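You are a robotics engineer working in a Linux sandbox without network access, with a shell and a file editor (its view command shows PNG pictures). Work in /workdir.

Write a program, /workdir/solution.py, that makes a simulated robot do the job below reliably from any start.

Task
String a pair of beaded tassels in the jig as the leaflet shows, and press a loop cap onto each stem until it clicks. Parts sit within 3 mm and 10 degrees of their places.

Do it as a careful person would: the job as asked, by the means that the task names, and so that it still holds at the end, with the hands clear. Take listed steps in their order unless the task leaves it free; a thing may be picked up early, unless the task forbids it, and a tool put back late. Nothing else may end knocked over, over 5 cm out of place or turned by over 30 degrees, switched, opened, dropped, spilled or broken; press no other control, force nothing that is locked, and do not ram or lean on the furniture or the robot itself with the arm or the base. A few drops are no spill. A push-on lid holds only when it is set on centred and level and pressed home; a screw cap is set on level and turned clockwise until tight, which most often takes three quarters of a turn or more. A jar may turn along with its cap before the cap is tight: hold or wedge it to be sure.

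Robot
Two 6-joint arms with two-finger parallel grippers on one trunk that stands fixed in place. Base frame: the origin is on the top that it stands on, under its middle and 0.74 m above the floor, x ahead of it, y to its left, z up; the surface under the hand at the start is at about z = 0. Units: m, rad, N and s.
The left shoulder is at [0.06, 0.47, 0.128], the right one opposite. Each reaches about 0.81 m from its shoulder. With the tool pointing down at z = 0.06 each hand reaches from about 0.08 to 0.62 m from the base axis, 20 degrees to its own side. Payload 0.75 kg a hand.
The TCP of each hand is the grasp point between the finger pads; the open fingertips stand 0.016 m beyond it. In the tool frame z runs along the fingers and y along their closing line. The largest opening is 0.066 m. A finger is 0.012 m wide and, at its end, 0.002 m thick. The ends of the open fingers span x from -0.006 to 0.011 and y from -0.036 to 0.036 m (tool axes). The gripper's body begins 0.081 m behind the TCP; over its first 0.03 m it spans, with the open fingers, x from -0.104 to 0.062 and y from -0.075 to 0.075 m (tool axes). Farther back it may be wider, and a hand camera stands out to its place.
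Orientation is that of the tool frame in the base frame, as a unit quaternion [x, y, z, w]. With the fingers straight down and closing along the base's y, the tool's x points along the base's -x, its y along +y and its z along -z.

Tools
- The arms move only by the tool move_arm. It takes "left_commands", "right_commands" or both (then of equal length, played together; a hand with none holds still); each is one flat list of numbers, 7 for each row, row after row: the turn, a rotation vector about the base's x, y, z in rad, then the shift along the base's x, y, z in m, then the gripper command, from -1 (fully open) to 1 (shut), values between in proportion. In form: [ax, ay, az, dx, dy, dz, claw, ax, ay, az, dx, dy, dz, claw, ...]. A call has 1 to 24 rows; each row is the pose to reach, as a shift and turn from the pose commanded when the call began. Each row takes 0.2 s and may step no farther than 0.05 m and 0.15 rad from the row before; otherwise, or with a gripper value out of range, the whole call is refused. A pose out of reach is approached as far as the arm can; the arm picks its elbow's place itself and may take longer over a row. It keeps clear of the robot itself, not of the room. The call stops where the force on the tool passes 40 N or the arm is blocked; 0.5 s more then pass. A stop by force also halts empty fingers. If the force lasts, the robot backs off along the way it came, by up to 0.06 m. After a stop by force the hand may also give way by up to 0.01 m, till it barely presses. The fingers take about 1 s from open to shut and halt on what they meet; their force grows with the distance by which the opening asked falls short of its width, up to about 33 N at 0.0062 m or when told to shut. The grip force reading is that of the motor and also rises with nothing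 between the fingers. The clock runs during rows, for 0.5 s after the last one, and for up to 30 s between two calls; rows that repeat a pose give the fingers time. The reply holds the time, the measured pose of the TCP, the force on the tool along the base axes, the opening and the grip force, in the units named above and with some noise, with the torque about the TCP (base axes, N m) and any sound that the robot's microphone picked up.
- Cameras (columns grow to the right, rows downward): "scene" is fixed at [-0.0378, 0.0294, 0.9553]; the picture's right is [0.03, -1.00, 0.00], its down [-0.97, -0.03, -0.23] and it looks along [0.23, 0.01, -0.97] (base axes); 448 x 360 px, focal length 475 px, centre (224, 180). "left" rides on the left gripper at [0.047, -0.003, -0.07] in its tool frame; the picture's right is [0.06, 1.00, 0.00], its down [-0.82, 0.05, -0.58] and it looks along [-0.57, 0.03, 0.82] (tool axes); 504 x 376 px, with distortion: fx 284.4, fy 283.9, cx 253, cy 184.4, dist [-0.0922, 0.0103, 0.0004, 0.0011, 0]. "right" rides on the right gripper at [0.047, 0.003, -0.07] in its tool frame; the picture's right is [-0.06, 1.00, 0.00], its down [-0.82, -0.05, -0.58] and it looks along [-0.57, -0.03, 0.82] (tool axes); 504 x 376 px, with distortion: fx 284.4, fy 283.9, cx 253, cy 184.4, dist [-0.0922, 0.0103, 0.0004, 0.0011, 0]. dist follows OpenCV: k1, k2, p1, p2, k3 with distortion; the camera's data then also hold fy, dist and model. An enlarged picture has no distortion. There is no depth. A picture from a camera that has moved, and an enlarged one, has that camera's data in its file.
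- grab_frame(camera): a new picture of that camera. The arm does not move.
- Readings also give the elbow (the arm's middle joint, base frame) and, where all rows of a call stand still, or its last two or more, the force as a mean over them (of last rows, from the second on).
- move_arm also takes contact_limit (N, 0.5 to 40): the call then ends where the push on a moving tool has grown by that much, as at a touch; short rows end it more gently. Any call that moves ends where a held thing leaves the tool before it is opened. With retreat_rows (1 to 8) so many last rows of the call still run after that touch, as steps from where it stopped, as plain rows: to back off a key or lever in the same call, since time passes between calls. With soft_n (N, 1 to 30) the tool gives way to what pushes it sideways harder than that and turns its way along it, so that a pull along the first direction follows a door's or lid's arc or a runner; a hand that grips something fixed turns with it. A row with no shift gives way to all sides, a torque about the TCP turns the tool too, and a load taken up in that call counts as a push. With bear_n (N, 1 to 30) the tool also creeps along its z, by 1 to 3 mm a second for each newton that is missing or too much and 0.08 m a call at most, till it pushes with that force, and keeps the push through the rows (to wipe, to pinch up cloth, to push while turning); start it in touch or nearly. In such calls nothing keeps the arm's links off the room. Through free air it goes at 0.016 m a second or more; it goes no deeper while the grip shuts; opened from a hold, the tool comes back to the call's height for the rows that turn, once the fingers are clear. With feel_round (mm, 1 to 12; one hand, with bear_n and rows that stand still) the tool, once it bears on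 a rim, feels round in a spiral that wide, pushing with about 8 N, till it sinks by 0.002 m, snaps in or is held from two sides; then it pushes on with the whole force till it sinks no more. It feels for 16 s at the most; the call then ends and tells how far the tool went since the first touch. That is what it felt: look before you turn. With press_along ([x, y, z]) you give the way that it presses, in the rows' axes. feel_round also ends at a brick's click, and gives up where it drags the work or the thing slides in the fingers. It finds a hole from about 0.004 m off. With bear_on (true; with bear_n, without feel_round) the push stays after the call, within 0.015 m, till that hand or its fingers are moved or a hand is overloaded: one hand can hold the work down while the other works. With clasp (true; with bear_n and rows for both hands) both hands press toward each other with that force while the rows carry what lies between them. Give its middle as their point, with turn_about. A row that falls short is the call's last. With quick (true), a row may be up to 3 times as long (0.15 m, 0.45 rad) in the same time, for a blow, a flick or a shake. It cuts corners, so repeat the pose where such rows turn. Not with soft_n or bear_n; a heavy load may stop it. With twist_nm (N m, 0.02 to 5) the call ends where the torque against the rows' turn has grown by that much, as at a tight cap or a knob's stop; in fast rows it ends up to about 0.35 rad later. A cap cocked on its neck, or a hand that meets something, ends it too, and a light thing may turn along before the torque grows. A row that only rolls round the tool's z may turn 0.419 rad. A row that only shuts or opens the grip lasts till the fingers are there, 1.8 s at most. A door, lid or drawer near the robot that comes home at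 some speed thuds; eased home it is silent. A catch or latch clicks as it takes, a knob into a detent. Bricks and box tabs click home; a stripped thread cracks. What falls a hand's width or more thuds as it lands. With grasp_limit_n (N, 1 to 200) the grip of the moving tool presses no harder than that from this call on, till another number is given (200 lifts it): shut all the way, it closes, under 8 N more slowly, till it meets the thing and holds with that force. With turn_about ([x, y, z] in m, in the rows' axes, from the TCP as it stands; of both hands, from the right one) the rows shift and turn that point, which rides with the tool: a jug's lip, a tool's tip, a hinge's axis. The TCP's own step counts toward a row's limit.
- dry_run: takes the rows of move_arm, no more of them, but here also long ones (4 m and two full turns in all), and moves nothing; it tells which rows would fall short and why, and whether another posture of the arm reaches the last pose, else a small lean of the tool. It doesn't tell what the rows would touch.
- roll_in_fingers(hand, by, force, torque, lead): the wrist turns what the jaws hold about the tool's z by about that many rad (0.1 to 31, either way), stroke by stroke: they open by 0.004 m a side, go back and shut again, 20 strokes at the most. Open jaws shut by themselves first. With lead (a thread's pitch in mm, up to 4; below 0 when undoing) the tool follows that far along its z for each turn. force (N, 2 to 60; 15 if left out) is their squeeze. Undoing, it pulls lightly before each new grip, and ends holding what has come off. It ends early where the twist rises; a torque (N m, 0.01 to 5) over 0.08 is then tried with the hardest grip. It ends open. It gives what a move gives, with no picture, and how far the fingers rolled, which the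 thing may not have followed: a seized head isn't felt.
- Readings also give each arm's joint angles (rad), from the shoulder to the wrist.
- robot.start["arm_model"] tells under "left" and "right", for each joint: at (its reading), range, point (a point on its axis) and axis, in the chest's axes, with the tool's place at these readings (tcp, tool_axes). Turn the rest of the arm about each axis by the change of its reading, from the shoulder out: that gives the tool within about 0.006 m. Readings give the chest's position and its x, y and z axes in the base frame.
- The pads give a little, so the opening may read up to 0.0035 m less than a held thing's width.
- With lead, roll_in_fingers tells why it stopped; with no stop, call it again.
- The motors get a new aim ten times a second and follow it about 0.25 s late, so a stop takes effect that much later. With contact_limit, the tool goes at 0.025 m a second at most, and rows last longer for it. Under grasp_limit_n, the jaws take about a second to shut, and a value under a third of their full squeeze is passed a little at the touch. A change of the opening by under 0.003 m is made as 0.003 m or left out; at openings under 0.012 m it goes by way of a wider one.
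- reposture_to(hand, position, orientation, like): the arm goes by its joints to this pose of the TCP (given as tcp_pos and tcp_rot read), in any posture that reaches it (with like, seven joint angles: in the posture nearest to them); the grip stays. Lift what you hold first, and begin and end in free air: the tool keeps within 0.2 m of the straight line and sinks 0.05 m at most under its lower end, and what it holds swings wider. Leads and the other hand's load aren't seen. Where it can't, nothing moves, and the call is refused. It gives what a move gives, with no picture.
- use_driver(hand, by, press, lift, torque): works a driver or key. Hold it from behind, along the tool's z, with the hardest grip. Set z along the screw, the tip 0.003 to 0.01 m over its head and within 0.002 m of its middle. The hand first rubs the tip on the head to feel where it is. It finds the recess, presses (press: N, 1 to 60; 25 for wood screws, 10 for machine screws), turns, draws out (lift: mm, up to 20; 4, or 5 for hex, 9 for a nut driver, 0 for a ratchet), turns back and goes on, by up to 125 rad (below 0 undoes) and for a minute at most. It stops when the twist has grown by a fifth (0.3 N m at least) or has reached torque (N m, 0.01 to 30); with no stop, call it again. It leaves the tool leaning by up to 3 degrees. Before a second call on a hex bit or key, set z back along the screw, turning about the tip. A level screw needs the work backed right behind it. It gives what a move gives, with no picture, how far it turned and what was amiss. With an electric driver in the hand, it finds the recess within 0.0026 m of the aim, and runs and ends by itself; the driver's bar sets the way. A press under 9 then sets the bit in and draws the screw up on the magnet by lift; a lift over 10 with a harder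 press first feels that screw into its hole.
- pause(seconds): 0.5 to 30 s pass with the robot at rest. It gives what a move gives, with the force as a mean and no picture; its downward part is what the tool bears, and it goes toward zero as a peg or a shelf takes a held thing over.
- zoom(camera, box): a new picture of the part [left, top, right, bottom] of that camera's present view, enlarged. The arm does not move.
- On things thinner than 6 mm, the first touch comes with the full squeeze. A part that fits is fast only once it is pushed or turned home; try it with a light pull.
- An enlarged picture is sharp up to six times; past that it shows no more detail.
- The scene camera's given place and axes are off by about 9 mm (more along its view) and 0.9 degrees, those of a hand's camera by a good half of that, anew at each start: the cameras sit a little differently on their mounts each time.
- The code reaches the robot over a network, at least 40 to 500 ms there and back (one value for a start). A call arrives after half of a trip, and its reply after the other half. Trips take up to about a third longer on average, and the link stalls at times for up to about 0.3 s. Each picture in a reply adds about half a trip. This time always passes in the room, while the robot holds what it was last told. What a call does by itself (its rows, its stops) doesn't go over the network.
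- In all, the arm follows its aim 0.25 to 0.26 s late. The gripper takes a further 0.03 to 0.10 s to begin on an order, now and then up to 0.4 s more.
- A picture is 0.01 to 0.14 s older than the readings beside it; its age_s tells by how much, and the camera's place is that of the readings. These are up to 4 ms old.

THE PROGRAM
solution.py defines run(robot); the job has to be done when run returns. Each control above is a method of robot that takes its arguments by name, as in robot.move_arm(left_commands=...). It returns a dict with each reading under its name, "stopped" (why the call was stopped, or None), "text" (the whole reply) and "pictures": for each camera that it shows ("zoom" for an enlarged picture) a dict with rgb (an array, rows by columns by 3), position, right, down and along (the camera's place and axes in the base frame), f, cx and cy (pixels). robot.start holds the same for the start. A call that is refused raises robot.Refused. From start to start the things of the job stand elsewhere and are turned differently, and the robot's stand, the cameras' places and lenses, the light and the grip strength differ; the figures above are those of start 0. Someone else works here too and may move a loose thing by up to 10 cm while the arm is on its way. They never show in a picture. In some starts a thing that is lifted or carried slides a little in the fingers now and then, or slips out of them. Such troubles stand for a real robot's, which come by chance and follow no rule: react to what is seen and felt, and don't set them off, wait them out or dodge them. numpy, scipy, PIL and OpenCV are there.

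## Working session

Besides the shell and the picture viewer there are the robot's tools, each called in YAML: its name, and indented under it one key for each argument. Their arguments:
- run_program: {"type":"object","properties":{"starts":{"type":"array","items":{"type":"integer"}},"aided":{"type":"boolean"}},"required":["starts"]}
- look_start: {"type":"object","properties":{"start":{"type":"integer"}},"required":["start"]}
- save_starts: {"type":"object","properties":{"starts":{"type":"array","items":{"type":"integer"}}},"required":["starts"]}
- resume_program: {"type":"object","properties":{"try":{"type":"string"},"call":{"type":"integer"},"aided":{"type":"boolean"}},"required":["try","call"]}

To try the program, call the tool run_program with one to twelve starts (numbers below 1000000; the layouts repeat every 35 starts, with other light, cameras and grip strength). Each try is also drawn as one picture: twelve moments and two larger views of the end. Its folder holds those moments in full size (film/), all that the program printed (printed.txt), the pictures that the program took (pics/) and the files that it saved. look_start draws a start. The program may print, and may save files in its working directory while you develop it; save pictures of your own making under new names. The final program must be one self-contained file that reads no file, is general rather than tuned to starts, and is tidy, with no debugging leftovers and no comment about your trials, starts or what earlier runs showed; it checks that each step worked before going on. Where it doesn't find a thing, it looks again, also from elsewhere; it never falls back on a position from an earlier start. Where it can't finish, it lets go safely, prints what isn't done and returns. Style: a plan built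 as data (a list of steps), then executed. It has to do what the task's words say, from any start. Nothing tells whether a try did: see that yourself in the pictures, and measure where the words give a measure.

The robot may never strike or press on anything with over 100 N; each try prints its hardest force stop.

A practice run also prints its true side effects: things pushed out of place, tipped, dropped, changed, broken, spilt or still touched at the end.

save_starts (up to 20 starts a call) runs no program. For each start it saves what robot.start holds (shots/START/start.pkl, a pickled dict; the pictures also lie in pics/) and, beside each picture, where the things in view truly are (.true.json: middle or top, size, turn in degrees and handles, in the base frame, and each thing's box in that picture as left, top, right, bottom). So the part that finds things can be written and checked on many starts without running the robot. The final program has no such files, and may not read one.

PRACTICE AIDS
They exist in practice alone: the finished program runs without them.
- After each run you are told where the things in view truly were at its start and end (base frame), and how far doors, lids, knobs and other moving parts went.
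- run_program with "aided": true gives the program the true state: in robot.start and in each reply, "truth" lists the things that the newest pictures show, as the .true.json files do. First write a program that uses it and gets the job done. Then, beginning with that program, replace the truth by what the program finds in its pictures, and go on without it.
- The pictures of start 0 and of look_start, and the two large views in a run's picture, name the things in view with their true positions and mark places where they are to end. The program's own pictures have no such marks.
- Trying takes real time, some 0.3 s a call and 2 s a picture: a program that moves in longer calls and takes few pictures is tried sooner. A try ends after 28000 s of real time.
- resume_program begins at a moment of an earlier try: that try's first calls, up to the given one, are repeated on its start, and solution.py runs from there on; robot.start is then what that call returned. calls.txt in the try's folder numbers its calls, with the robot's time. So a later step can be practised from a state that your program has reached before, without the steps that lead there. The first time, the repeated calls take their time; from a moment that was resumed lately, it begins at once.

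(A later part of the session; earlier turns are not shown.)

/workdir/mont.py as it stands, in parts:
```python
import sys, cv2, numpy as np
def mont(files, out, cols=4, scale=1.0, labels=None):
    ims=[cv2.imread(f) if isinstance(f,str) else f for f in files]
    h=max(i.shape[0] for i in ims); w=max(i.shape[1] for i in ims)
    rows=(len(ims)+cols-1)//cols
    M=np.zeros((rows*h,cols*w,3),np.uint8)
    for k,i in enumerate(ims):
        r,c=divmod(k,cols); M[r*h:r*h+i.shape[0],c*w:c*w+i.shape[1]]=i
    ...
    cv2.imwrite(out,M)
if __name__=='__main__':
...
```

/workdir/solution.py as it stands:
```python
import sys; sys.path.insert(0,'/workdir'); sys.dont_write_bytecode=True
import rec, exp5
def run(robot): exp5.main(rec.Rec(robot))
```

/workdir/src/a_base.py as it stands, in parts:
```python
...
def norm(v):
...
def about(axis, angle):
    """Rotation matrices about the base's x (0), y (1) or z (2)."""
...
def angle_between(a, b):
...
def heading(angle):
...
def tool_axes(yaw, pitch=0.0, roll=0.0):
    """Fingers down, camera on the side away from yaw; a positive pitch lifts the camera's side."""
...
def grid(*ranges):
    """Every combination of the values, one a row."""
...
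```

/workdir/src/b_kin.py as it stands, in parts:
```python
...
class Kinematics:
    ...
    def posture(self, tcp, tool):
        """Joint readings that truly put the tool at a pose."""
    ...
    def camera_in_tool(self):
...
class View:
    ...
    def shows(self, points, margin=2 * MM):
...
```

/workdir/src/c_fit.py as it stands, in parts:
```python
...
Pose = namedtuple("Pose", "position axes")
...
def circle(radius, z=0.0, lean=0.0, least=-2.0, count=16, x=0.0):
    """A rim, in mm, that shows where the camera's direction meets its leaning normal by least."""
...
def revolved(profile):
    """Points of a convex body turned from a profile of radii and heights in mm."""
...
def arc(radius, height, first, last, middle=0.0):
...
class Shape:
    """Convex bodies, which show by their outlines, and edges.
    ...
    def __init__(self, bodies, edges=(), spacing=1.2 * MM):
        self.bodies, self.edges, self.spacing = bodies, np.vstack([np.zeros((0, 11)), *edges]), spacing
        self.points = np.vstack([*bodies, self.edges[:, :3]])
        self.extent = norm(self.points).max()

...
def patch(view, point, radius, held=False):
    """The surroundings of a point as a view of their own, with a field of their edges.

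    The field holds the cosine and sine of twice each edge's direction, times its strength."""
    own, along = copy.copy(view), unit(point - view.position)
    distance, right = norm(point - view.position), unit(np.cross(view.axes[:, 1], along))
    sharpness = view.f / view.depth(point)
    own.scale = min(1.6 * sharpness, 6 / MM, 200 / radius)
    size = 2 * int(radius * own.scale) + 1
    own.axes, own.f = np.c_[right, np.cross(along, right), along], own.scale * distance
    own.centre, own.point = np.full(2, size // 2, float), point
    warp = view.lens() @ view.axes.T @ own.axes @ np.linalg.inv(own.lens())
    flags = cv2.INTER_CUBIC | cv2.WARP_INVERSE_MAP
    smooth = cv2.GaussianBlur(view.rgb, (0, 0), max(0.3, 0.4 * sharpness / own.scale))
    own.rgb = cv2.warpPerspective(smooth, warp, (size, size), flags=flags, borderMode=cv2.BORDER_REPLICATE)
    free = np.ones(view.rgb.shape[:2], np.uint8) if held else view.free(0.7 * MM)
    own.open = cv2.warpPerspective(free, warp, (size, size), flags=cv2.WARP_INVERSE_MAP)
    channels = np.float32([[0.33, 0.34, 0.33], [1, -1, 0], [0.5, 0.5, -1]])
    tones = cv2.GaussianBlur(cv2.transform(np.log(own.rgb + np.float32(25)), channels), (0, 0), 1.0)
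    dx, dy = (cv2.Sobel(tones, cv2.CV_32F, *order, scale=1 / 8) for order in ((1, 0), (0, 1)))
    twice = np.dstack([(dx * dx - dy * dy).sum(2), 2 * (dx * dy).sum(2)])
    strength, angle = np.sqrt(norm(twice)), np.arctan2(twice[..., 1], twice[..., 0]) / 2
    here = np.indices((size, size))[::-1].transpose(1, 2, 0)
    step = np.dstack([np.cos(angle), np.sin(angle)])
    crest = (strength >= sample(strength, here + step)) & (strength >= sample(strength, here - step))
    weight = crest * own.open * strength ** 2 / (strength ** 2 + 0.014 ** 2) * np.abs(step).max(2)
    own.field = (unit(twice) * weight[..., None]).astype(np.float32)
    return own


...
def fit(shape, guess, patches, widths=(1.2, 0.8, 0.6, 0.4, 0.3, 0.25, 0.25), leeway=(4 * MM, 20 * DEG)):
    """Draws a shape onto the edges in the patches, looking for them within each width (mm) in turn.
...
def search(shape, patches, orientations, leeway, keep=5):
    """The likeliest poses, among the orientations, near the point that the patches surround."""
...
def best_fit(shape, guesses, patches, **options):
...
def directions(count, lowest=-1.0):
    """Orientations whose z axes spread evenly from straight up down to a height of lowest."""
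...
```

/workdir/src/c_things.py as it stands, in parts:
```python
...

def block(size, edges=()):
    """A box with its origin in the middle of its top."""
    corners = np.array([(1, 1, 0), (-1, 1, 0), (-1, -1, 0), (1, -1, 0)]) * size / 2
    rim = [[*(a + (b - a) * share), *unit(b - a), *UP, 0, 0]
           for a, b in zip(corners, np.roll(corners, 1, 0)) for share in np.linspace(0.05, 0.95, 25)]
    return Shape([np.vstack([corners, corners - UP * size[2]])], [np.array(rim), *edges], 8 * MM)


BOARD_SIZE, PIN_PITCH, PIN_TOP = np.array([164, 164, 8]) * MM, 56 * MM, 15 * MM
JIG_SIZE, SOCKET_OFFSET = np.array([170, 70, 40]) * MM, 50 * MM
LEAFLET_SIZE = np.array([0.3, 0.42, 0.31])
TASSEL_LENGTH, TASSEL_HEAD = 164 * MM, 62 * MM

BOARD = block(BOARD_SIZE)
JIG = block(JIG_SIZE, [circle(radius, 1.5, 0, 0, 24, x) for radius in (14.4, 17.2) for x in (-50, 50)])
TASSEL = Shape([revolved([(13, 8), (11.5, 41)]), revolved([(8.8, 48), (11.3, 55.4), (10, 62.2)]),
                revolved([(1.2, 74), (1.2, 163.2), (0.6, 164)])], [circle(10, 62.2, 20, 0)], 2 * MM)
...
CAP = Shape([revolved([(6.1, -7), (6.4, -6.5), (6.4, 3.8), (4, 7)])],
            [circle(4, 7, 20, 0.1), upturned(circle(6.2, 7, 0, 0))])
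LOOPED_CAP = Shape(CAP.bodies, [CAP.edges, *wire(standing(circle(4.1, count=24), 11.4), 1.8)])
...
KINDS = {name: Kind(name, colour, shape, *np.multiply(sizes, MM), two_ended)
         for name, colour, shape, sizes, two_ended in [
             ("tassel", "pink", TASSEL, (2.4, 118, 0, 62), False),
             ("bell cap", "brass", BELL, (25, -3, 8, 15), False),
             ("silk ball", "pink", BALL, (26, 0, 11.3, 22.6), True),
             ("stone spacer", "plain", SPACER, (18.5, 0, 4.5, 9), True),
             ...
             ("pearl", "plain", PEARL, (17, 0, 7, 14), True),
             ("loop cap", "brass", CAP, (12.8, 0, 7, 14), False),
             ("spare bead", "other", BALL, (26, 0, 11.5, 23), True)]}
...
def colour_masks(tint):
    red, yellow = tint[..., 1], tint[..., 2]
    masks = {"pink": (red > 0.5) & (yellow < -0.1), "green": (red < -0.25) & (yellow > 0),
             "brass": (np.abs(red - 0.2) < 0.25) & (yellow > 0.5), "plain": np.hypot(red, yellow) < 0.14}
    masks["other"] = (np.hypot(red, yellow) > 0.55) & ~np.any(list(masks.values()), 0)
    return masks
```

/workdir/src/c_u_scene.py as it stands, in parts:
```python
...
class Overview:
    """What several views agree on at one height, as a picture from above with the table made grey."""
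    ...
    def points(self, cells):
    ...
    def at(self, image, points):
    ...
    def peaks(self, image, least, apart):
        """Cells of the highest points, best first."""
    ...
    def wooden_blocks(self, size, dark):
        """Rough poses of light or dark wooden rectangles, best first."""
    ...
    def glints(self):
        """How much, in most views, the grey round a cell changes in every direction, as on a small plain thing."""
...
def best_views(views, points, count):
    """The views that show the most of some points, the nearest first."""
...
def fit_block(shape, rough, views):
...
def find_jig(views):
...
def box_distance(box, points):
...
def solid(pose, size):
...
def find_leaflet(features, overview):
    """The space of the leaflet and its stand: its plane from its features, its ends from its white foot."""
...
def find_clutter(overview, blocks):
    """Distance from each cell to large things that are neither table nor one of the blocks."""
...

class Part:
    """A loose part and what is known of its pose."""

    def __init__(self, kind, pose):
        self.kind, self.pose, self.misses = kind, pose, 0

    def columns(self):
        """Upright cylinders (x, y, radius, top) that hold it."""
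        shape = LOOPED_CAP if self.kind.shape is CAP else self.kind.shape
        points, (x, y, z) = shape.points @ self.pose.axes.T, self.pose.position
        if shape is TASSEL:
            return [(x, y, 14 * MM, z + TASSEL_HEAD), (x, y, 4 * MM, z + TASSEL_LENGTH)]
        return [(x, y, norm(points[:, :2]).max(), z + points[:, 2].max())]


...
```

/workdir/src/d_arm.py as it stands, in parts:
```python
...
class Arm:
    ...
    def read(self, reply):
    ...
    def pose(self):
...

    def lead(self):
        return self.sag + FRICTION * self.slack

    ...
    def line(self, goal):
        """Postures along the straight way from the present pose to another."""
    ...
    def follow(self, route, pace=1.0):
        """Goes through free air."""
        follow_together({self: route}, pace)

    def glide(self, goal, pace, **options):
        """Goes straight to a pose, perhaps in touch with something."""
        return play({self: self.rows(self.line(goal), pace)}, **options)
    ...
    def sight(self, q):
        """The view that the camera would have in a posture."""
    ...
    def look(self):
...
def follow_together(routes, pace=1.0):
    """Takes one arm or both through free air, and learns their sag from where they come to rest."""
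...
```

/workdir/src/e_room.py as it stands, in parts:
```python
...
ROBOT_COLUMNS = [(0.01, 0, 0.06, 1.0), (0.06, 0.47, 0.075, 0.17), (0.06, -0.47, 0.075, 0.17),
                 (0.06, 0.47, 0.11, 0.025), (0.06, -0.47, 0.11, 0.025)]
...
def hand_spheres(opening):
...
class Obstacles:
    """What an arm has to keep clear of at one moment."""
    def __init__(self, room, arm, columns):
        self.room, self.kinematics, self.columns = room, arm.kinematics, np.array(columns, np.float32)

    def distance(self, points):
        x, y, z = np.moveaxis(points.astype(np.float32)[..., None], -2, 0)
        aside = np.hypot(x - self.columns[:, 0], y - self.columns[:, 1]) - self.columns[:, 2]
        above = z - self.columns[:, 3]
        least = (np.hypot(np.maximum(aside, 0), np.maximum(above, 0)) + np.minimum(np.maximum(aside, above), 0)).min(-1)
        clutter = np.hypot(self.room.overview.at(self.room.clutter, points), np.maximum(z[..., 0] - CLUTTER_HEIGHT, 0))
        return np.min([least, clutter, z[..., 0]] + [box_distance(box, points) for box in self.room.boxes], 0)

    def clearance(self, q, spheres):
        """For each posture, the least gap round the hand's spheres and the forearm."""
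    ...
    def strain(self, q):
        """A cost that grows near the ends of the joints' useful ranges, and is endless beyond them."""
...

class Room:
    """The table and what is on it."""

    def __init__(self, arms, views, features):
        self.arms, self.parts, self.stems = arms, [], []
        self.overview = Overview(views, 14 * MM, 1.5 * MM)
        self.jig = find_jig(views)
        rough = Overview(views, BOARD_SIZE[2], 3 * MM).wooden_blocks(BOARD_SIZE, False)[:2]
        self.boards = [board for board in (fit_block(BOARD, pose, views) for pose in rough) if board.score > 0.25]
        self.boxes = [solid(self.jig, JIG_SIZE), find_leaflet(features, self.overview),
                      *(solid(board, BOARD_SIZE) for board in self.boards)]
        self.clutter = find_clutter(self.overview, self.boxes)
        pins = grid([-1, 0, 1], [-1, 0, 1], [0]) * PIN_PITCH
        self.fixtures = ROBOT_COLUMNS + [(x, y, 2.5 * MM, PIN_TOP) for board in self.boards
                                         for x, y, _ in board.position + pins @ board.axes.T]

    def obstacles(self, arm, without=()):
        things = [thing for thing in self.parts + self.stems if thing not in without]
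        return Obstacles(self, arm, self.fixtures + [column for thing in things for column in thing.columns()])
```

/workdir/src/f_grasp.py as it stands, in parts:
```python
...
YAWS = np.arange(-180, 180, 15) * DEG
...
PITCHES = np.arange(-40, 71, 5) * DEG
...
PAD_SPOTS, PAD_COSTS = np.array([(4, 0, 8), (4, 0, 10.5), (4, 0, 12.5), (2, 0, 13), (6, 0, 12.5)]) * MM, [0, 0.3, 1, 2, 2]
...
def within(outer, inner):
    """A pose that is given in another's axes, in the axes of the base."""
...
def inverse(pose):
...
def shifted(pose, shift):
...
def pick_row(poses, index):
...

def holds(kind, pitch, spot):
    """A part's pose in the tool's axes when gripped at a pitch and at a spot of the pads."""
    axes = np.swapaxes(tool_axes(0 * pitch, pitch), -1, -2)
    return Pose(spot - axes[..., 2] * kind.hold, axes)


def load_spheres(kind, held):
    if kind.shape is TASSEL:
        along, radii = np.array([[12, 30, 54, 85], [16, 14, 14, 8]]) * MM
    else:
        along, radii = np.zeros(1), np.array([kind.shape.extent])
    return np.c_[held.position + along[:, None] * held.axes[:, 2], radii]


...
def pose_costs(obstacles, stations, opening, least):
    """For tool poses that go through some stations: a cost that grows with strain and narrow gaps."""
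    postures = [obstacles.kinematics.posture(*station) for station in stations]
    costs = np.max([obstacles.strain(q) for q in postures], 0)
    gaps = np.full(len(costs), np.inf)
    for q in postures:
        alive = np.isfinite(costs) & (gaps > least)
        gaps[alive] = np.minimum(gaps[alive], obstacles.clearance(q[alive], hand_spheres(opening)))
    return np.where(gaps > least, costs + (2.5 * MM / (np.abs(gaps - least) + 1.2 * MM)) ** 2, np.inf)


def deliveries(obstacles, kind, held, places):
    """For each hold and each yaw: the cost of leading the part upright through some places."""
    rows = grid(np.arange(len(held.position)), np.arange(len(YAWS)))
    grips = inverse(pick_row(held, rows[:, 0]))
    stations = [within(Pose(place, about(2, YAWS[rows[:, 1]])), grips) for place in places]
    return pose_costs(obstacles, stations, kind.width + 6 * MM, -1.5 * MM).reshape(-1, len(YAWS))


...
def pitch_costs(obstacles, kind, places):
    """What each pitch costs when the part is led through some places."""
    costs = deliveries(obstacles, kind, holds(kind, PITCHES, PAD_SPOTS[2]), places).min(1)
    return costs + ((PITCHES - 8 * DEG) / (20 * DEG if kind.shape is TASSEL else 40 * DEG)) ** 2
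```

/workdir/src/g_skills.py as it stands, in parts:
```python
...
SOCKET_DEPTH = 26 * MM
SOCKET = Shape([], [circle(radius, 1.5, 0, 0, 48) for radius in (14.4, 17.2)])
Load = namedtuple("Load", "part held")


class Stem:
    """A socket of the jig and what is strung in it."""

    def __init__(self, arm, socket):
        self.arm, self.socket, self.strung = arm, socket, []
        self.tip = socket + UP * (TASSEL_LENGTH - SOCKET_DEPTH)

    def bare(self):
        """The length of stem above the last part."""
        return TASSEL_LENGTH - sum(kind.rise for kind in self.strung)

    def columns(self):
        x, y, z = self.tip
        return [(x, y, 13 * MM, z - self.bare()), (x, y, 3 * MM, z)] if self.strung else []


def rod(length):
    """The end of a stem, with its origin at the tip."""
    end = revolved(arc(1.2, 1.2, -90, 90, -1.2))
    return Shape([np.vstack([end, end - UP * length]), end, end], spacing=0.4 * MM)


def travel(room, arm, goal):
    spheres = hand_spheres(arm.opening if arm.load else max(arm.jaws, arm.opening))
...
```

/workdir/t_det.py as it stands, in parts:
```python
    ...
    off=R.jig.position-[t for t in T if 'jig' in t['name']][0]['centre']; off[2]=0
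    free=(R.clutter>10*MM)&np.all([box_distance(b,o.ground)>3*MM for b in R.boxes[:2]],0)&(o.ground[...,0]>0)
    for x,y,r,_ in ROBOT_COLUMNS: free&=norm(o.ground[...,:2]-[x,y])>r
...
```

```bash
cd /workdir; sed -i 's/(R.clutter>10\*MM)/(R.overview.at(R.clutter,o.ground)>10*MM)/' t_det.py; python3 t_det.py
```

```text
008_start22 [('sto', 2.17, 2), ('sto', 2.06, 2), ('sto', 1.96, 1), ('sto', 1.95, 4), ('pea', 1.77, 1), ('pea', 1.76, 1)] col [('dru', 0.4, 10), ('sil', 0.16, 10)] false [1.59, 1.41, 1.3, 1.23, 1.14, 1.12, 1.09] 159 missed []
008_start3 [('sto', 2.53, 3), ('sto', 2.46, 0), ('pea', 2.42, 1), ('sto', 2.15, 2), ('pea', 1.7, 4), ('sto', 1.55, 5)] col [('loo', 0.65, 11), ('dru', 0.53, 11)] false [1.19, 1.1, 1.08, 1.02, 0.98, 0.97, 0.94] 91 missed []
009_start1 [('sto', 2.28, 1), ('sto', 2.21, 2), ('pea', 2.07, 2), ('sto', 2.01, 3), ('pea', 1.61, 4), ('sto', 1.5, 6)] col [('sil', 0.22, 10)] false [1.56, 1.36, 1.26, 1.23, 1.15, 1.14, 1.14] 76 missed []
009_start15 [('sto', 2.42, 0), ('pea', 2.35, 1), ('sto', 2.33, 0), ('sto', 2.23, 0), ('pea', 1.87, 4), ('sto', 1.78, 3)] col [] false [1.82, 1.58, 1.39, 1.37, 1.31, 1.3, 1.29] 97 missed []
010_start11 [('sto', 2.13, 2), ('sto', 2.1, 2), ('sto', 2.09, 1), ('pea', 2.04, 3), ('pea', 1.82, 3), ('sto', 1.45, 2)] col [('loo', 0.93, 9)] false [1.71, 1.35, 1.17, 1.16, 1.07, 1.04, 0.81] 243 missed []
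010_start12 [('sto', 2.5, 2), ('pea', 2.38, 2), ('sto', 2.35, 2), ('sto', 2.32, 0), ('pea', 2.08, 1), ('sto', 2.07, 3)] col [] false [1.75, 1.32, 1.24, 1.23, 1.12, 1.07, 0.85] 119 missed []
010_start5 [('sto', 2.26, 2), ('sto', 2.19, 3), ('pea', 2.15, 0), ('sto', 2.14, 1), ('sto', 1.99, 3), ('pea', 1.77, 3)] col [('loo', 1.14, 10)] false [1.86, 1.3, 1.2, 0.97, 0.97, 0.81, 0.78] 73 missed []
010_start7 [('sto', 2.46, 0), ('sto', 2.41, 1), ('sto', 2.27, 1), ('sto', 2.24, 1), ('pea', 1.89, 1), ('pea', 1.78, 1)] col [('loo', 1.05, 8), ('bel', 0.32, 9)] false [1.43, 1.34, 1.31, 1.2, 1.01, 0.99, 0.9] 174 missed []
014_start19 [('sto', 2.38, 1), ('sto', 2.31, 2), ('sto', 2.25, 0), ('pea', 1.9, 2), ('pea', 1.69, 2), ('sto', 1.35, 4)] col [] false [2.45, 2.41, 1.5, 1.34, 1.28, 1.22, 1.17] 71 missed []
```

```bash
cd /workdir; cp -r src old/src2; python3 - <<'E'
s=open('src/c_u_scene.py').read()
s=s[:s.index("class Part:")].rstrip()+"\n"
open('src/c_u_scene.py','w').write(s)
s=open('src/c_things.py').read()
s=s.replace('''TASSEL_LENGTH, TASSEL_HEAD = 164 * MM, 62 * MM
''','''TASSEL_LENGTH, SOCKET_DEPTH = 164 * MM, 26 * MM
''')
a=s.index("TASSEL = Shape"); b=s.index("BELL = ")
s=s[:a]+'''SOCKET = Shape([], [circle(radius, 1.5, 0, 0, 48) for radius in (14.4, 17.2)])
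TASSEL = Shape([revolved([(13, -23), (11.5, 10)]), revolved([(8.8, 17), (11.3, 24.4), (10, 31.2)]),
                revolved([(1.2, 43), (1.2, 132.2), (0.6, 133)])], [circle(10, 31.2, 20, 0)], 2 * MM)
'''+s[b:]
s=s.replace("(2.4, 118, 0, 62)","(2.4, 87, 31, 62.2)").replace("(25, -3, 8, 15)","(25, -3, 8, 15.8)").replace("(12.8, 0, 7, 14)","(12.8, 0, 7, 0)")
s=s.replace('''def block(size''','''def rod(length):
    """The end of a stem, with its origin at the tip, which counts more than its sides."""
    end = revolved(arc(1.2, 1.2, -90, 90, -1.2))
    return Shape([np.vstack([end, end - UP * length]), end, end], spacing=0.4 * MM)


def block(size''')
open('src/c_things.py','w').write(s)
s=open('src/c_fit.py').read()
s=s.replace("        self.extent = norm(self.points).max()","        self.extent, self.radius = norm(self.points).max(), norm(self.points[:, :2]).max()")
open('src/c_fit.py','w').write(s)
s=open('src/f_grasp.py').read()
s=s.replace("np.array([[12, 30, 54, 85], [16, 14, 14, 8]])","np.array([[-19, 0, 23, 54], [16, 14, 14, 8]])")
s=s.replace('''    gaps = np.full(len(costs), np.inf)
''','''    costs[(np.abs(np.diff(postures, axis=0)) > 1).any((0, 2))] = np.inf
    gaps = np.full(len(costs), np.inf)
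''')
s=s.replace('''def deliveries(obstacles, kind, held, places):
    """For each hold and each yaw: the cost of leading the part upright through some places."""
    rows = grid(np.arange(len(held.position)), np.arange(len(YAWS)))
    grips = inverse(pick_row(held, rows[:, 0]))
    stations = [within(Pose(place, about(2, YAWS[rows[:, 1]])), grips) for place in places]
    return pose_costs(obstacles, stations, kind.width + 6 * MM, -1.5 * MM).reshape(-1, len(YAWS))
''','''def deliveries(obstacles, kind, held, places, yaws=YAWS):
    """For each hold and each yaw: the cost of leading the part upright through some places."""
    hold, yaw = grid(np.arange(len(held.position)), np.arange(len(yaws))).T
    stations = [within(Pose(place, about(2, yaws[yaw])), inverse(pick_row(held, hold))) for place in places]
    return pose_costs(obstacles, stations, kind.width + 6 * MM, 0).reshape(-1, len(yaws))
''')
s=s.replace("def holds(kind, pitch, spot):","def holds(kind, pitch, spot=PAD_SPOTS[2]):").replace("holds(kind, PITCHES, PAD_SPOTS[2])","holds(kind, PITCHES)")
s+='''

def viewpoint(arm, obstacles, point, shunned=None):
    """A clear pose from which the camera looks down on a point, not too near a shunned place."""
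    yaw, pitch, back = grid(YAWS, np.arange(-30, 61, 15) * DEG, [45 * MM, 75 * MM, 120 * MM]).T
    axes = tool_axes(yaw, pitch)
    tools = Pose(point - axes[:, :, 2] * back[:, None] - axes[:, :, 0] * 10 * MM, axes)
    cameras = within(tools, Pose(*arm.kinematics.camera_in_tool())).position
    costs = pose_costs(obstacles, [tools], arm.jaws, 5 * MM) + back / 0.05
    costs += ((angle_between(cameras - point, UP) - 24 * DEG) / (12 * DEG)) ** 2
    costs += 0.3 * np.sum(np.square(arm.kinematics.posture(*tools) - arm.q), 1)
    if shunned is not None:
        costs += 20 * (angle_between(cameras - point, shunned - point) < 25 * DEG)
    return pick_row(tools, costs.argmin()) if np.isfinite(costs).any() else None


def lookout(arm, obstacles, hover, target, size, shunned):
    """A pose near the hover from which the camera sees a target past the fingers and their load."""
    kind, held = arm.load
    offsets = grid(np.arange(-60, 61, 10), np.arange(-60, 61, 10), [5, 20]) * MM
    postures = arm.kinematics.posture(hover.position + offsets, np.broadcast_to(hover.axes, (len(offsets), 3, 3)))
    view = arm.sight(arm.kinematics.posture(*hover))
    sights, load = target - offsets - view.position, within(hover, held).position - view.position
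    seen = angle_between(sights, load) > size / norm(sights) + (kind.shape.radius + 3 * MM) / norm(load)
    seen &= view.shows((target - offsets)[:, None] + size * np.array([X, -X, Y, -Y])).reshape(-1, 4).all(1)
    costs = obstacles.strain(postures) + (norm(offsets) / 0.04) ** 2 + 100 * ~seen
    costs += ((angle_between(sights, -UP) - 24 * DEG) / (10 * DEG)) ** 2
    costs += 200 * (obstacles.clearance(postures, arm.spheres()) < 3 * MM)
    if shunned is not None:
        costs += 20 * (angle_between(sights, target - shunned) < 15 * DEG)
    return shifted(hover, offsets[costs.argmin()])
'''
open('src/f_grasp.py','w').write(s)
s=open('src/d_arm.py').read()
s=s.replace('''    def lead(self):''','''    def spheres(self):
        """Spheres, in the tool's axes, that cover the hand and what it holds."""
        if self.load:
            return np.vstack([hand_spheres(self.opening), load_spheres(*self.load)])
        return hand_spheres(max(self.jaws, self.opening))

    def lead(self):''')
s=s.replace('''        follow_together({self: route}, pace)''','''        follow_together({self: route}, pace)

    def lift(self, height, pace=0.5):
        self.follow(self.line(shifted(self.pose(), UP * height)), pace)''')
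open('src/d_arm.py','w').write(s)
s=open('src/e_room.py').read()
s=s[:s.index("class Room:")].rstrip()+"\n"
open('src/e_room.py','w').write(s)
E
cat > src/e_stock.py <<'E'


# ---------------------------------------------------------------- the room and its parts

# Poses of the left hand (x, y, z, yaw, pitch, roll) that the right hand mirrors.
READY, PARKED = (0.25, 0.22, 0.26, 0, 0, 0), (0.28, 0.48, 0.27, -30, 10, 0)
SURVEY = [(0.23, 0.14, 0.24, 70, 35, 5), (0.22, 0.36, 0.24, 60, 35, -25), (0.14, 0.22, 0.24, 20, 30, 0),
          (0.14, 0.16, 0.22, -20, -15, -10), (0.33, 0.18, 0.24, -40, -5, -5), (0.22, 0.25, 0.22, -50, -35, 0),
          (0.19, 0.36, 0.24, -60, 5, 0), (0.31, 0.35, 0.24, -80, 25, 10), (0.33, 0.22, 0.24, -100, 30, 20),
          (0.25, 0.38, 0.24, -130, 35, 0), (0.23, 0.15, 0.24, -170, 35, 10), (0.24, 0.24, 0.24, -190, 30, 0)]


def mirrored(arm, place):
    x, y, z, yaw, pitch, roll = place
    return Pose(np.array([x, y * arm.side, z]), tool_axes(yaw * arm.side * DEG, pitch * DEG, roll * arm.side * DEG))


def survey(arms):
    """Views of the whole table from both hands, which stay above all that stands on it."""
    views = []
    for place in SURVEY:
        follow_together({arm: [arm.kinematics.posture(*mirrored(arm, place))] for arm in arms})
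        views += [arm.look() for arm in arms]
    follow_together({arm: [arm.kinematics.posture(*mirrored(arm, PARKED))] for arm in arms})
    return views


def fit_part(kind, guesses, patches, **options):
    """The best fit from some guesses; for a loop cap, with the turn of its loop."""
    fits = sorted((fit(kind.shape, guess, patches, **options) for guess in guesses), key=lambda found: -found.score)
    if kind.shape is not CAP:
        return fits[0]
    guesses = []
    for body in fits[:3]:
        around = [patch(view, body.position, LOOPED_CAP.extent + 3 * MM, view.held) for view in patches]
        guesses += search(LOOPED_CAP, around, body.axes @ about(2, np.arange(0, 180, 10) * DEG), [0, 0, 0], 1)
    return best_fit(LOOPED_CAP, guesses, patches, **options)


def fit_resting(kind, views, ground, reach, count):
    """A kind's best pose near a point of the ground: upright, or with its axis in one of count directions."""
    size = kind.shape.extent + (12 * MM if kind.shape is CAP else 4 * MM)
    others = directions(count, 0) if kind.two_ended else directions(count)
    options = {"leeway": ([4 * MM, 4 * MM, 1.5 * MM], 15 * DEG)}
    if kind.shape is TASSEL:
        others = about(2, np.arange(0, 360, 6) * DEG) @ about(1, 91 * DEG)
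        options = {"leeway": ([6 * MM, 6 * MM, MM], 3 * DEG), "widths": (3, 2, 1.5, 1, 0.7, 0.5, 0.4)}
    fits = []
    for orientations, height, depth in ((np.eye(3)[None], kind.foot, 0), (others, kind.shape.radius, 3 * MM)):
        patches = [patch(view, ground + UP * height, size + reach) for view in views]
        guesses = search(kind.shape, patches, orientations, [reach, reach, depth], 2 + count // 100)
        fits.append(fit_part(kind, guesses, patches, **options))
    return fits[fits[1].score > 1.06 * fits[0].score]


class Part:
    """Something loose: the kinds that it may be, each with its best pose."""

    def __init__(self, fits, surety):
        self.fits, self.surety, self.examined = fits, surety, False
        self.assume(max(fits, key=lambda kind: fits[kind].score))

    def assume(self, kind):
        self.kind, self.pose = kind, Pose(*self.fits[kind][:2])

    def doubt(self, kind):
        """A cost for taking it to be of a kind."""
        if kind not in self.fits:
            return np.inf
        return -4 * np.log(self.surety) + 12 * (max(found.score for found in self.fits.values()) - self.fits[kind].score)

    def columns(self):
        """Upright cylinders (x, y, radius, top) that hold it."""
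        if self.kind.shape is TASSEL:
            along, radii = np.array([[-19, 0, 20, *range(40, 134, 10)], [14, 13, 13] + [5] * 10]) * MM
            x, y, z = (self.pose.position + along[:, None] * self.pose.axes[:, 2]).T
            return list(zip(x, y, radii, z + radii))
        points, (x, y, z) = self.kind.shape.points @ self.pose.axes.T, self.pose.position
        columns = [(x, y, norm(points[:, :2]).max(), z + points[:, 2].max())]
        if self.kind.shape is CAP:
            x, y, z = self.pose.position + self.pose.axes[:, 2] * 11.4 * MM
            columns.append((x, y, 5 * MM, z + 5 * MM))
        return columns


class Stem:
    """A socket of the jig and what is strung in it."""

    def __init__(self, arm, socket):
        self.arm, self.strung = arm, []
        self.place(socket)

    def place(self, socket):
        self.socket, self.tip = socket, socket + UP * (TASSEL_LENGTH - SOCKET_DEPTH)

    def bare(self):
        """The length of stem above the last part."""
        return TASSEL_LENGTH - sum(kind.rise for kind in self.strung)

    def seat(self, kind):
        """Where the next part's origin comes to rest."""
        return self.tip + UP * (kind.foot - self.bare())

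    def stations(self, kind, gap=6 * MM):
        """Where the next part's origin is just before it goes on, and where it is let go."""
        if kind.shape is TASSEL:
            return [self.socket + UP * (kind.foot + 6 * MM), self.socket + UP * (kind.foot - SOCKET_DEPTH)]
        depth = min(self.bare() - (2 * MM if kind.shape is CAP else gap), 45 * MM)
        return [self.tip + UP * (kind.foot + 5 * MM), self.tip + UP * (kind.foot - depth)]

    def columns(self):
        x, y, z = self.tip
        columns = [(x, y, 3 * MM, z)] if self.strung else []
        for kind, top in zip(self.strung, z - TASSEL_LENGTH + np.cumsum([kind.rise for kind in self.strung])):
            columns.append((x, y, kind.shape.radius, top + (26 * MM if kind.shape is CAP else 0)))
        return columns


class Room:
    """The table and what is on it."""

    def __init__(self, arms, views, features):
        self.arms, self.parts, self.blanks, self.stale = arms, [], [], False
        self.overview = Overview(views, 14 * MM, 1.5 * MM)
        self.jig, self.leaflet = find_jig(views), find_leaflet(features, self.overview)
        rough = Overview(views, BOARD_SIZE[2], 3 * MM).wooden_blocks(BOARD_SIZE, False)[:2]
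        self.boards = [board for board in (fit_block(BOARD, pose, views) for pose in rough) if board.score > 0.25]
        self.clutter = find_clutter(self.overview, self.boxes())
        pins = grid([-1, 0, 1], [-1, 0, 1], [0]) * PIN_PITCH
        self.fixtures = ROBOT_COLUMNS + [(x, y, 2.5 * MM, PIN_TOP) for board in self.boards
                                         for x, y, _ in board.position + pins @ board.axes.T]
        sockets = min([self.sockets(), self.sockets()[::-1]],
                      key=lambda pair: sum(norm(pair - [arm.kinematics.shoulder for arm in arms]) ** 4))
        self.stems = [Stem(arm, socket) for arm, socket in zip(arms, sockets)]
        self.find_parts(views)
        self.fixtures += [(*part.pose.position[:2], 19 * MM, PIN_TOP + MM) for part in self.parts
                          if part.kind.shape is TASSEL]

    def sockets(self):
        return self.jig.position + np.outer([SOCKET_OFFSET, -SOCKET_OFFSET], self.jig.axes[:, 0])

    def boxes(self):
        return [self.leaflet, solid(self.jig, JIG_SIZE), *(solid(board, BOARD_SIZE) for board in self.boards)]

    def obstacles(self, arm, without=()):
        things = [thing for thing in self.parts + self.stems if thing not in without]
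        others = [(*other.pose().position[:2], 0.11, 0.6) for other in self.arms if other is not arm]
        return Obstacles(self, arm, self.fixtures + others + [column for thing in things for column in thing.columns()])

    def ground(self, point):
        """The point of the table, a board or the jig that lies under another."""
        tops = [box.position[2] + box.half[2] for box in self.boxes()[1:] if box_distance(box, point * [1, 1, 0]) < -MM]
        return np.r_[point[:2], max(tops, default=0)]

    def sightings(self, views):
        """Rows of a colour, a point where something small of that colour shows, and how clearly."""
        for z, on_jig in ((11 * MM, False), (JIG_SIZE[2] + 8 * MM, True)):
            overview = Overview(views, z, 1.2 * MM)
            cells = overview.ground
            area = (box_distance(self.boxes()[1], cells * [1, 1, 0]) < 0) == on_jig
            area &= (self.overview.at(self.clutter, cells) > 9 * MM) & (box_distance(self.leaflet, cells) > -4 * MM)
            for x, y, radius in [column[:3] for column in ROBOT_COLUMNS] + [(*s[:2], 22 * MM) for s in self.sockets()]:
                area &= norm(cells[..., :2] - [x, y]) > radius
            maps = {colour: cv2.GaussianBlur(np.float32(mask), (0, 0), 4) * 1.8
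                    for colour, mask in colour_masks(overview.tint).items()}
            maps["plain"] = overview.glints() / 2
            for colour, image in maps.items():
                for cell in overview.peaks(image, 0.5, 14 * MM):
                    if area[tuple(cell)] and cells[tuple(cell)][0] > -0.03:
                        yield colour, cells[tuple(cell)], min(image[tuple(cell)], 1)

    def find_parts(self, views):
        self.parts = []
        for colour, point, clearness in self.sightings(views):
            near = best_views(views, point + 12 * MM * heading(np.arange(6)), 4)
            if not near or any(norm((point - blank)[:2]) < 5 * MM for blank in self.blanks):
                continue
            fits = {kind: fit_resting(kind, near, self.ground(point), 7 * MM, 40)
                    for kind in KINDS.values() if kind.colour == colour}
            score = max(found.score for found in fits.values())
            self.parts.append(Part(fits, clearness * np.clip(score / 0.4, 0.1, 1)))
        parts, self.parts = sorted(self.parts, key=lambda part: -part.surety), []
        for part in parts:
            if part.surety > 0.3 and all(norm((part.pose.position - other.pose.position)[:2]) > 11 * MM
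                                         for other in self.parts):
                self.parts.append(part)
        self.stale = False
E
python3 - <<'E'
s=open('/workdir/src/c_things.py').read()
s=s.replace(''', "plain": np.hypot(red, yellow) < 0.14}''','}')
open('/workdir/src/c_things.py','w').write(s)
s=open('/workdir/src/c_fit.py').read()
s=s.replace("own.centre, own.point = np.full(2, size // 2, float), point","own.centre, own.point, own.held = np.full(2, size // 2, float), point, held")
open('/workdir/src/c_fit.py','w').write(s)
s=open('/workdir/src/e_room.py').read()
s=s.replace("self.room, self.kinematics, self.columns = room, arm.kinematics, np.array(columns, np.float32)","self.room, self.kinematics = room, arm.kinematics\n        self.boxes, self.columns = room.boxes(), np.array(columns, np.float32)").replace("for box in self.room.boxes]","for box in self.boxes]")
open('/workdir/src/e_room.py','w').write(s)
E
cat > t_det.py <<'E'
from sv import *
import time,sys,glob
NM={'pink tassel':'tassel','brass bell cap':'bell cap','pink silk ball':'silk ball','blue silk ball':'spare bead','stone spacer':'stone spacer','green drum bead':'drum bead','red drum bead':'spare bead','pearl bead':'pearl','brass loop cap':'loop cap'}
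for f in sorted(glob.glob('tmp/0*.pkl'))[int(sys.argv[1])::2]:
    K,views,T,P,*_=pickle.load(open(f,'rb')); t0=time.time()
    class A:
        def __init__(s,k): s.kinematics=k
    R=Room([A(k) for k in K.values()],views,P)
    off=R.jig.position-[t for t in T if 'jig' in t['name']][0]['centre']; off[2]=0; T=[t for t in T if t['name'] in NM]; used=set(); o=[]
    for p in R.parts:
        pos=p.pose.position; d=[norm((pos-off-t['centre'])[:2]) for t in T]; k=np.argmin(d); t=T[k]; sc={k.name[:5]:round(float(v.score),2) for k,v in p.fits.items()}
        if d[k]>.012: o.append(f'FALSE {p.surety:.2f} {sc} {(pos*1e3).round()}'); continue
        used.add(k); tl=np.arccos(p.pose.axes[2,2])/DEG; tt=t['tilt']
        if p.kind.two_ended: tl,tt=min(tl,180-tl),min(tt,180-tt)
        c=pos+p.pose.axes[:,2]*{'tassel':.051,'loop cap':.005}.get(p.kind.name,0); e=(c-off-t['centre'])*1e3
        if p.kind.name!=NM[t['name']] or p.surety<.7 or (abs(tl-tt)>20 or norm(e)>4) and p.kind.name!='spare bead': o.append(f"{t['name']} {p.surety:.2f} {sc} tilt {tt}->{tl:.0f} {e.round()}")
    print(f[4:-4],len(R.parts),len(T),'missed',[t['name'] for k,t in enumerate(T) if k not in used],round(time.time()-t0),''.join('\n   '+x for x in o))
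E
export OMP_NUM_THREADS=1 OPENBLAS_NUM_THREADS=1; python3 t_det.py 0 > tmp/o0.txt 2>&1 & python3 t_det.py 1 > tmp/o1.txt 2>&1; wait; cat tmp/o0.txt tmp/o1.txt | head -90
```

```text
Traceback (most recent call last):
  File "/workdir/t_det.py", line 8, in <module>
    R=Room([A(k) for k in K.values()],views,P)
  File "/workdir/src/e_stock.py", line 135, in __init__
    self.find_parts(views)
    ~~~~~~~~~~~~~~~^^^^^^^
  File "/workdir/src/e_stock.py", line 178, in find_parts
    fits = {kind: fit_resting(kind, near, self.ground(point), 7 * MM, 40)
                  ~~~~~~~~~~~^^^^^^^^^^^^^^^^^^^^^^^^^^^^^^^^^^^^^^^^^^^^
  File "/workdir/src/e_stock.py", line 53, in fit_resting
    return fits[fits[1].score > 1.06 * fits[0].score]
           ~~~~^^^^^^^^^^^^^^^^^^^^^^^^^^^^^^^^^^^^^^
TypeError: list indices must be integers or slices, not numpy.bool
Traceback (most recent call last):
  File "/workdir/t_det.py", line 8, in <module>
    R=Room([A(k) for k in K.values()],views,P)
  File "/workdir/src/e_stock.py", line 135, in __init__
    self.find_parts(views)
    ~~~~~~~~~~~~~~~^^^^^^^
  File "/workdir/src/e_stock.py", line 178, in find_parts
    fits = {kind: fit_resting(kind, near, self.ground(point), 7 * MM, 40)
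                  ~~~~~~~~~~~^^^^^^^^^^^^^^^^^^^^^^^^^^^^^^^^^^^^^^^^^^^^
  File "/workdir/src/e_stock.py", line 53, in fit_resting
    return fits[fits[1].score > 1.06 * fits[0].score]
           ~~~~^^^^^^^^^^^^^^^^^^^^^^^^^^^^^^^^^^^^^^
TypeError: list indices must be integers or slices, not numpy.bool
```

```bash
cd /workdir && ls -la . src old && wc -l src/*.py && cat load.py mk.sh
```

```text
.:
total 196
drwxr-xr-x 10 agent agent 4096 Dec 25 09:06 .
drwxr-xr-x 22 root  root  4096 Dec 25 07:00 ..
drwxr-xr-x  2 agent agent 4096 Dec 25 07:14 __pycache__
-rw-r--r--  1 agent agent  482 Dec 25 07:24 an.py
-rw-r--r--  1 agent agent 2555 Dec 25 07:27 an2.py
-rw-r--r--  1 agent agent 1356 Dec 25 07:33 an3.py
-rw-r--r--  1 agent agent 2048 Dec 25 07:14 dev.py
-rw-r--r--  1 agent agent 2437 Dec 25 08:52 devlog.py
-rw-r--r--  1 agent agent 3085 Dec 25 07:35 exp1.py
-rw-r--r--  1 agent agent 2202 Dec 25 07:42 exp2.py
-rw-r--r--  1 agent agent  721 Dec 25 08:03 exp3.py
-rw-r--r--  1 agent agent  761 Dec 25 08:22 exp4.py
-rw-r--r--  1 agent agent 3844 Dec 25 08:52 exp5.py
-rw-r--r--  1 agent agent 1471 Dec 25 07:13 kin.py
-rw-r--r--  1 agent agent  234 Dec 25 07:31 load.py
-rw-r--r--  1 agent agent  160 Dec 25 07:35 mk.sh
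-rw-r--r--  1 agent agent  774 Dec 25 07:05 mont.py
drwxr-xr-x  3 agent agent 4096 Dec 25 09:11 old
-rw-r--r--  1 agent agent 3599 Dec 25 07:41 opt_survey.py
drwxr-xr-x  2 agent agent 4096 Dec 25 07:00 pics
-rw-r--r--  1 agent agent 1227 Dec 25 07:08 plot_lay.py
-rw-r--r--  1 agent agent 1657 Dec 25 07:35 rec.py
drwxr-xr-x 26 agent agent 4096 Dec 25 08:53 runs
-rw-r--r--  1 agent agent 5430 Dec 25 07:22 sfm.py
drwxr-xr-x 37 agent agent 4096 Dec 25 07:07 shots
-rw-r--r--  1 agent agent  346 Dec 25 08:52 show.sh
-rw-r--r--  1 agent agent  131 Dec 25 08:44 solution.py
drwxr-xr-x  2 agent agent 4096 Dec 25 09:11 src
drwxr-xr-x  3 agent agent 4096 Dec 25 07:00 start0
-rw-r--r--  1 agent agent  692 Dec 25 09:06 sv.py
-rw-r--r--  1 agent agent 1971 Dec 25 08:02 t_big.py
-rw-r--r--  1 agent agent 1580 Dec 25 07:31 t_cal.py
-rw-r--r--  1 agent agent  960 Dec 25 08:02 t_col.py
-rw-r--r--  1 agent agent 1525 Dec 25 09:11 t_det.py
-rw-r--r--  1 agent agent 1676 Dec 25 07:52 t_fing.py
-rw-r--r--  1 agent agent 1490 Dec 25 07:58 t_fit.py
-rw-r--r--  1 agent agent  803 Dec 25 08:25 t_fr.py
-rw-r--r--  1 agent agent 1350 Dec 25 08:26 t_fr2.py
-rw-r--r--  1 agent agent 1460 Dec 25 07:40 t_grip.py
-rw-r--r--  1 agent agent  657 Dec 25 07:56 t_k.py
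-rw-r--r--  1 agent agent 3654 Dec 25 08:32 t_plan.py
-rw-r--r--  1 agent agent  272 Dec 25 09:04 t_scene.py
-rw-r--r--  1 agent agent 2595 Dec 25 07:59 t_shape.py
-rw-r--r--  1 agent agent  661 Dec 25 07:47 t_shots.py
-rw-r--r--  1 agent agent  463 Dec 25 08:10 t_x.py
-rw-r--r--  1 agent agent  891 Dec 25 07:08 tab.py
drwxr-xr-x  2 agent agent 4096 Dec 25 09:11 tmp
-rw-r--r--  1 agent agent  733 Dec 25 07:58 viz.py

old:
total 48
drwxr-xr-x  3 agent agent 4096 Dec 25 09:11 .
drwxr-xr-x 10 agent agent 4096 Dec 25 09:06 ..
-rw-r--r--  1 agent agent 1742 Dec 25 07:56 a_base.py
-rw-r--r--  1 agent agent 6405 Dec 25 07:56 b_kin.py
-rw-r--r--  1 agent agent  951 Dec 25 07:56 b_zfinger.py
-rw-r--r--  1 agent agent 6087 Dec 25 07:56 c_cal.py
-rw-r--r--  1 agent agent 4396 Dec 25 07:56 d_arm.py
-rw-r--r--  1 agent agent 3683 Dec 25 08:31 d_arm2.py
drwxr-xr-x  2 agent agent 4096 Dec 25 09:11 src2

src:
total 108
drwxr-xr-x  2 agent agent 4096 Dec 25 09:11 .
drwxr-xr-x 10 agent agent 4096 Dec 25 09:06 ..
-rw-r--r--  1 agent agent 2159 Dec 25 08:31 a_base.py
-rw-r--r--  1 agent agent 8299 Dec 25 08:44 b_kin.py
-rw-r--r--  1 agent agent 6877 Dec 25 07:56 c_cal.py
-rw-r--r--  1 agent agent 9404 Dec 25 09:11 c_fit.py
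-rw-r--r--  1 agent agent 4356 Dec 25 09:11 c_things.py
-rw-r--r--  1 agent agent 9113 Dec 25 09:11 c_u_scene.py
-rw-r--r--  1 agent agent 6500 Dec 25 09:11 d_arm.py
-rw-r--r--  1 agent agent 4990 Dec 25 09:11 e_room.py
-rw-r--r--  1 agent agent 9935 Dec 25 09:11 e_stock.py
-rw-r--r--  1 agent agent 7116 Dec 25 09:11 f_grasp.py
-rw-r--r--  1 agent agent 7717 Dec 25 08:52 g_skills.py
   74 src/a_base.py
  168 src/b_kin.py
  130 src/c_cal.py
  163 src/c_fit.py
   85 src/c_things.py
  168 src/c_u_scene.py
  138 src/d_arm.py
   93 src/e_room.py
  187 src/e_stock.py
  139 src/f_grasp.py
  165 src/g_skills.py
 1510 total
import glob,sys,types
def load(extra=''):
    m=types.ModuleType('sol'); sys.modules['sol']=m
    for f in sorted(glob.glob('/workdir/src/*.py')): exec(compile(open(f).read(),f,'exec'),m.__dict__)
    exec(extra,m.__dict__); return m
cat > /workdir/solution.py <<F
import sys; sys.path.insert(0,'/workdir'); sys.dont_write_bytecode=True
import rec, $1
def run(robot): $1.main(rec.Rec(robot))
F
```

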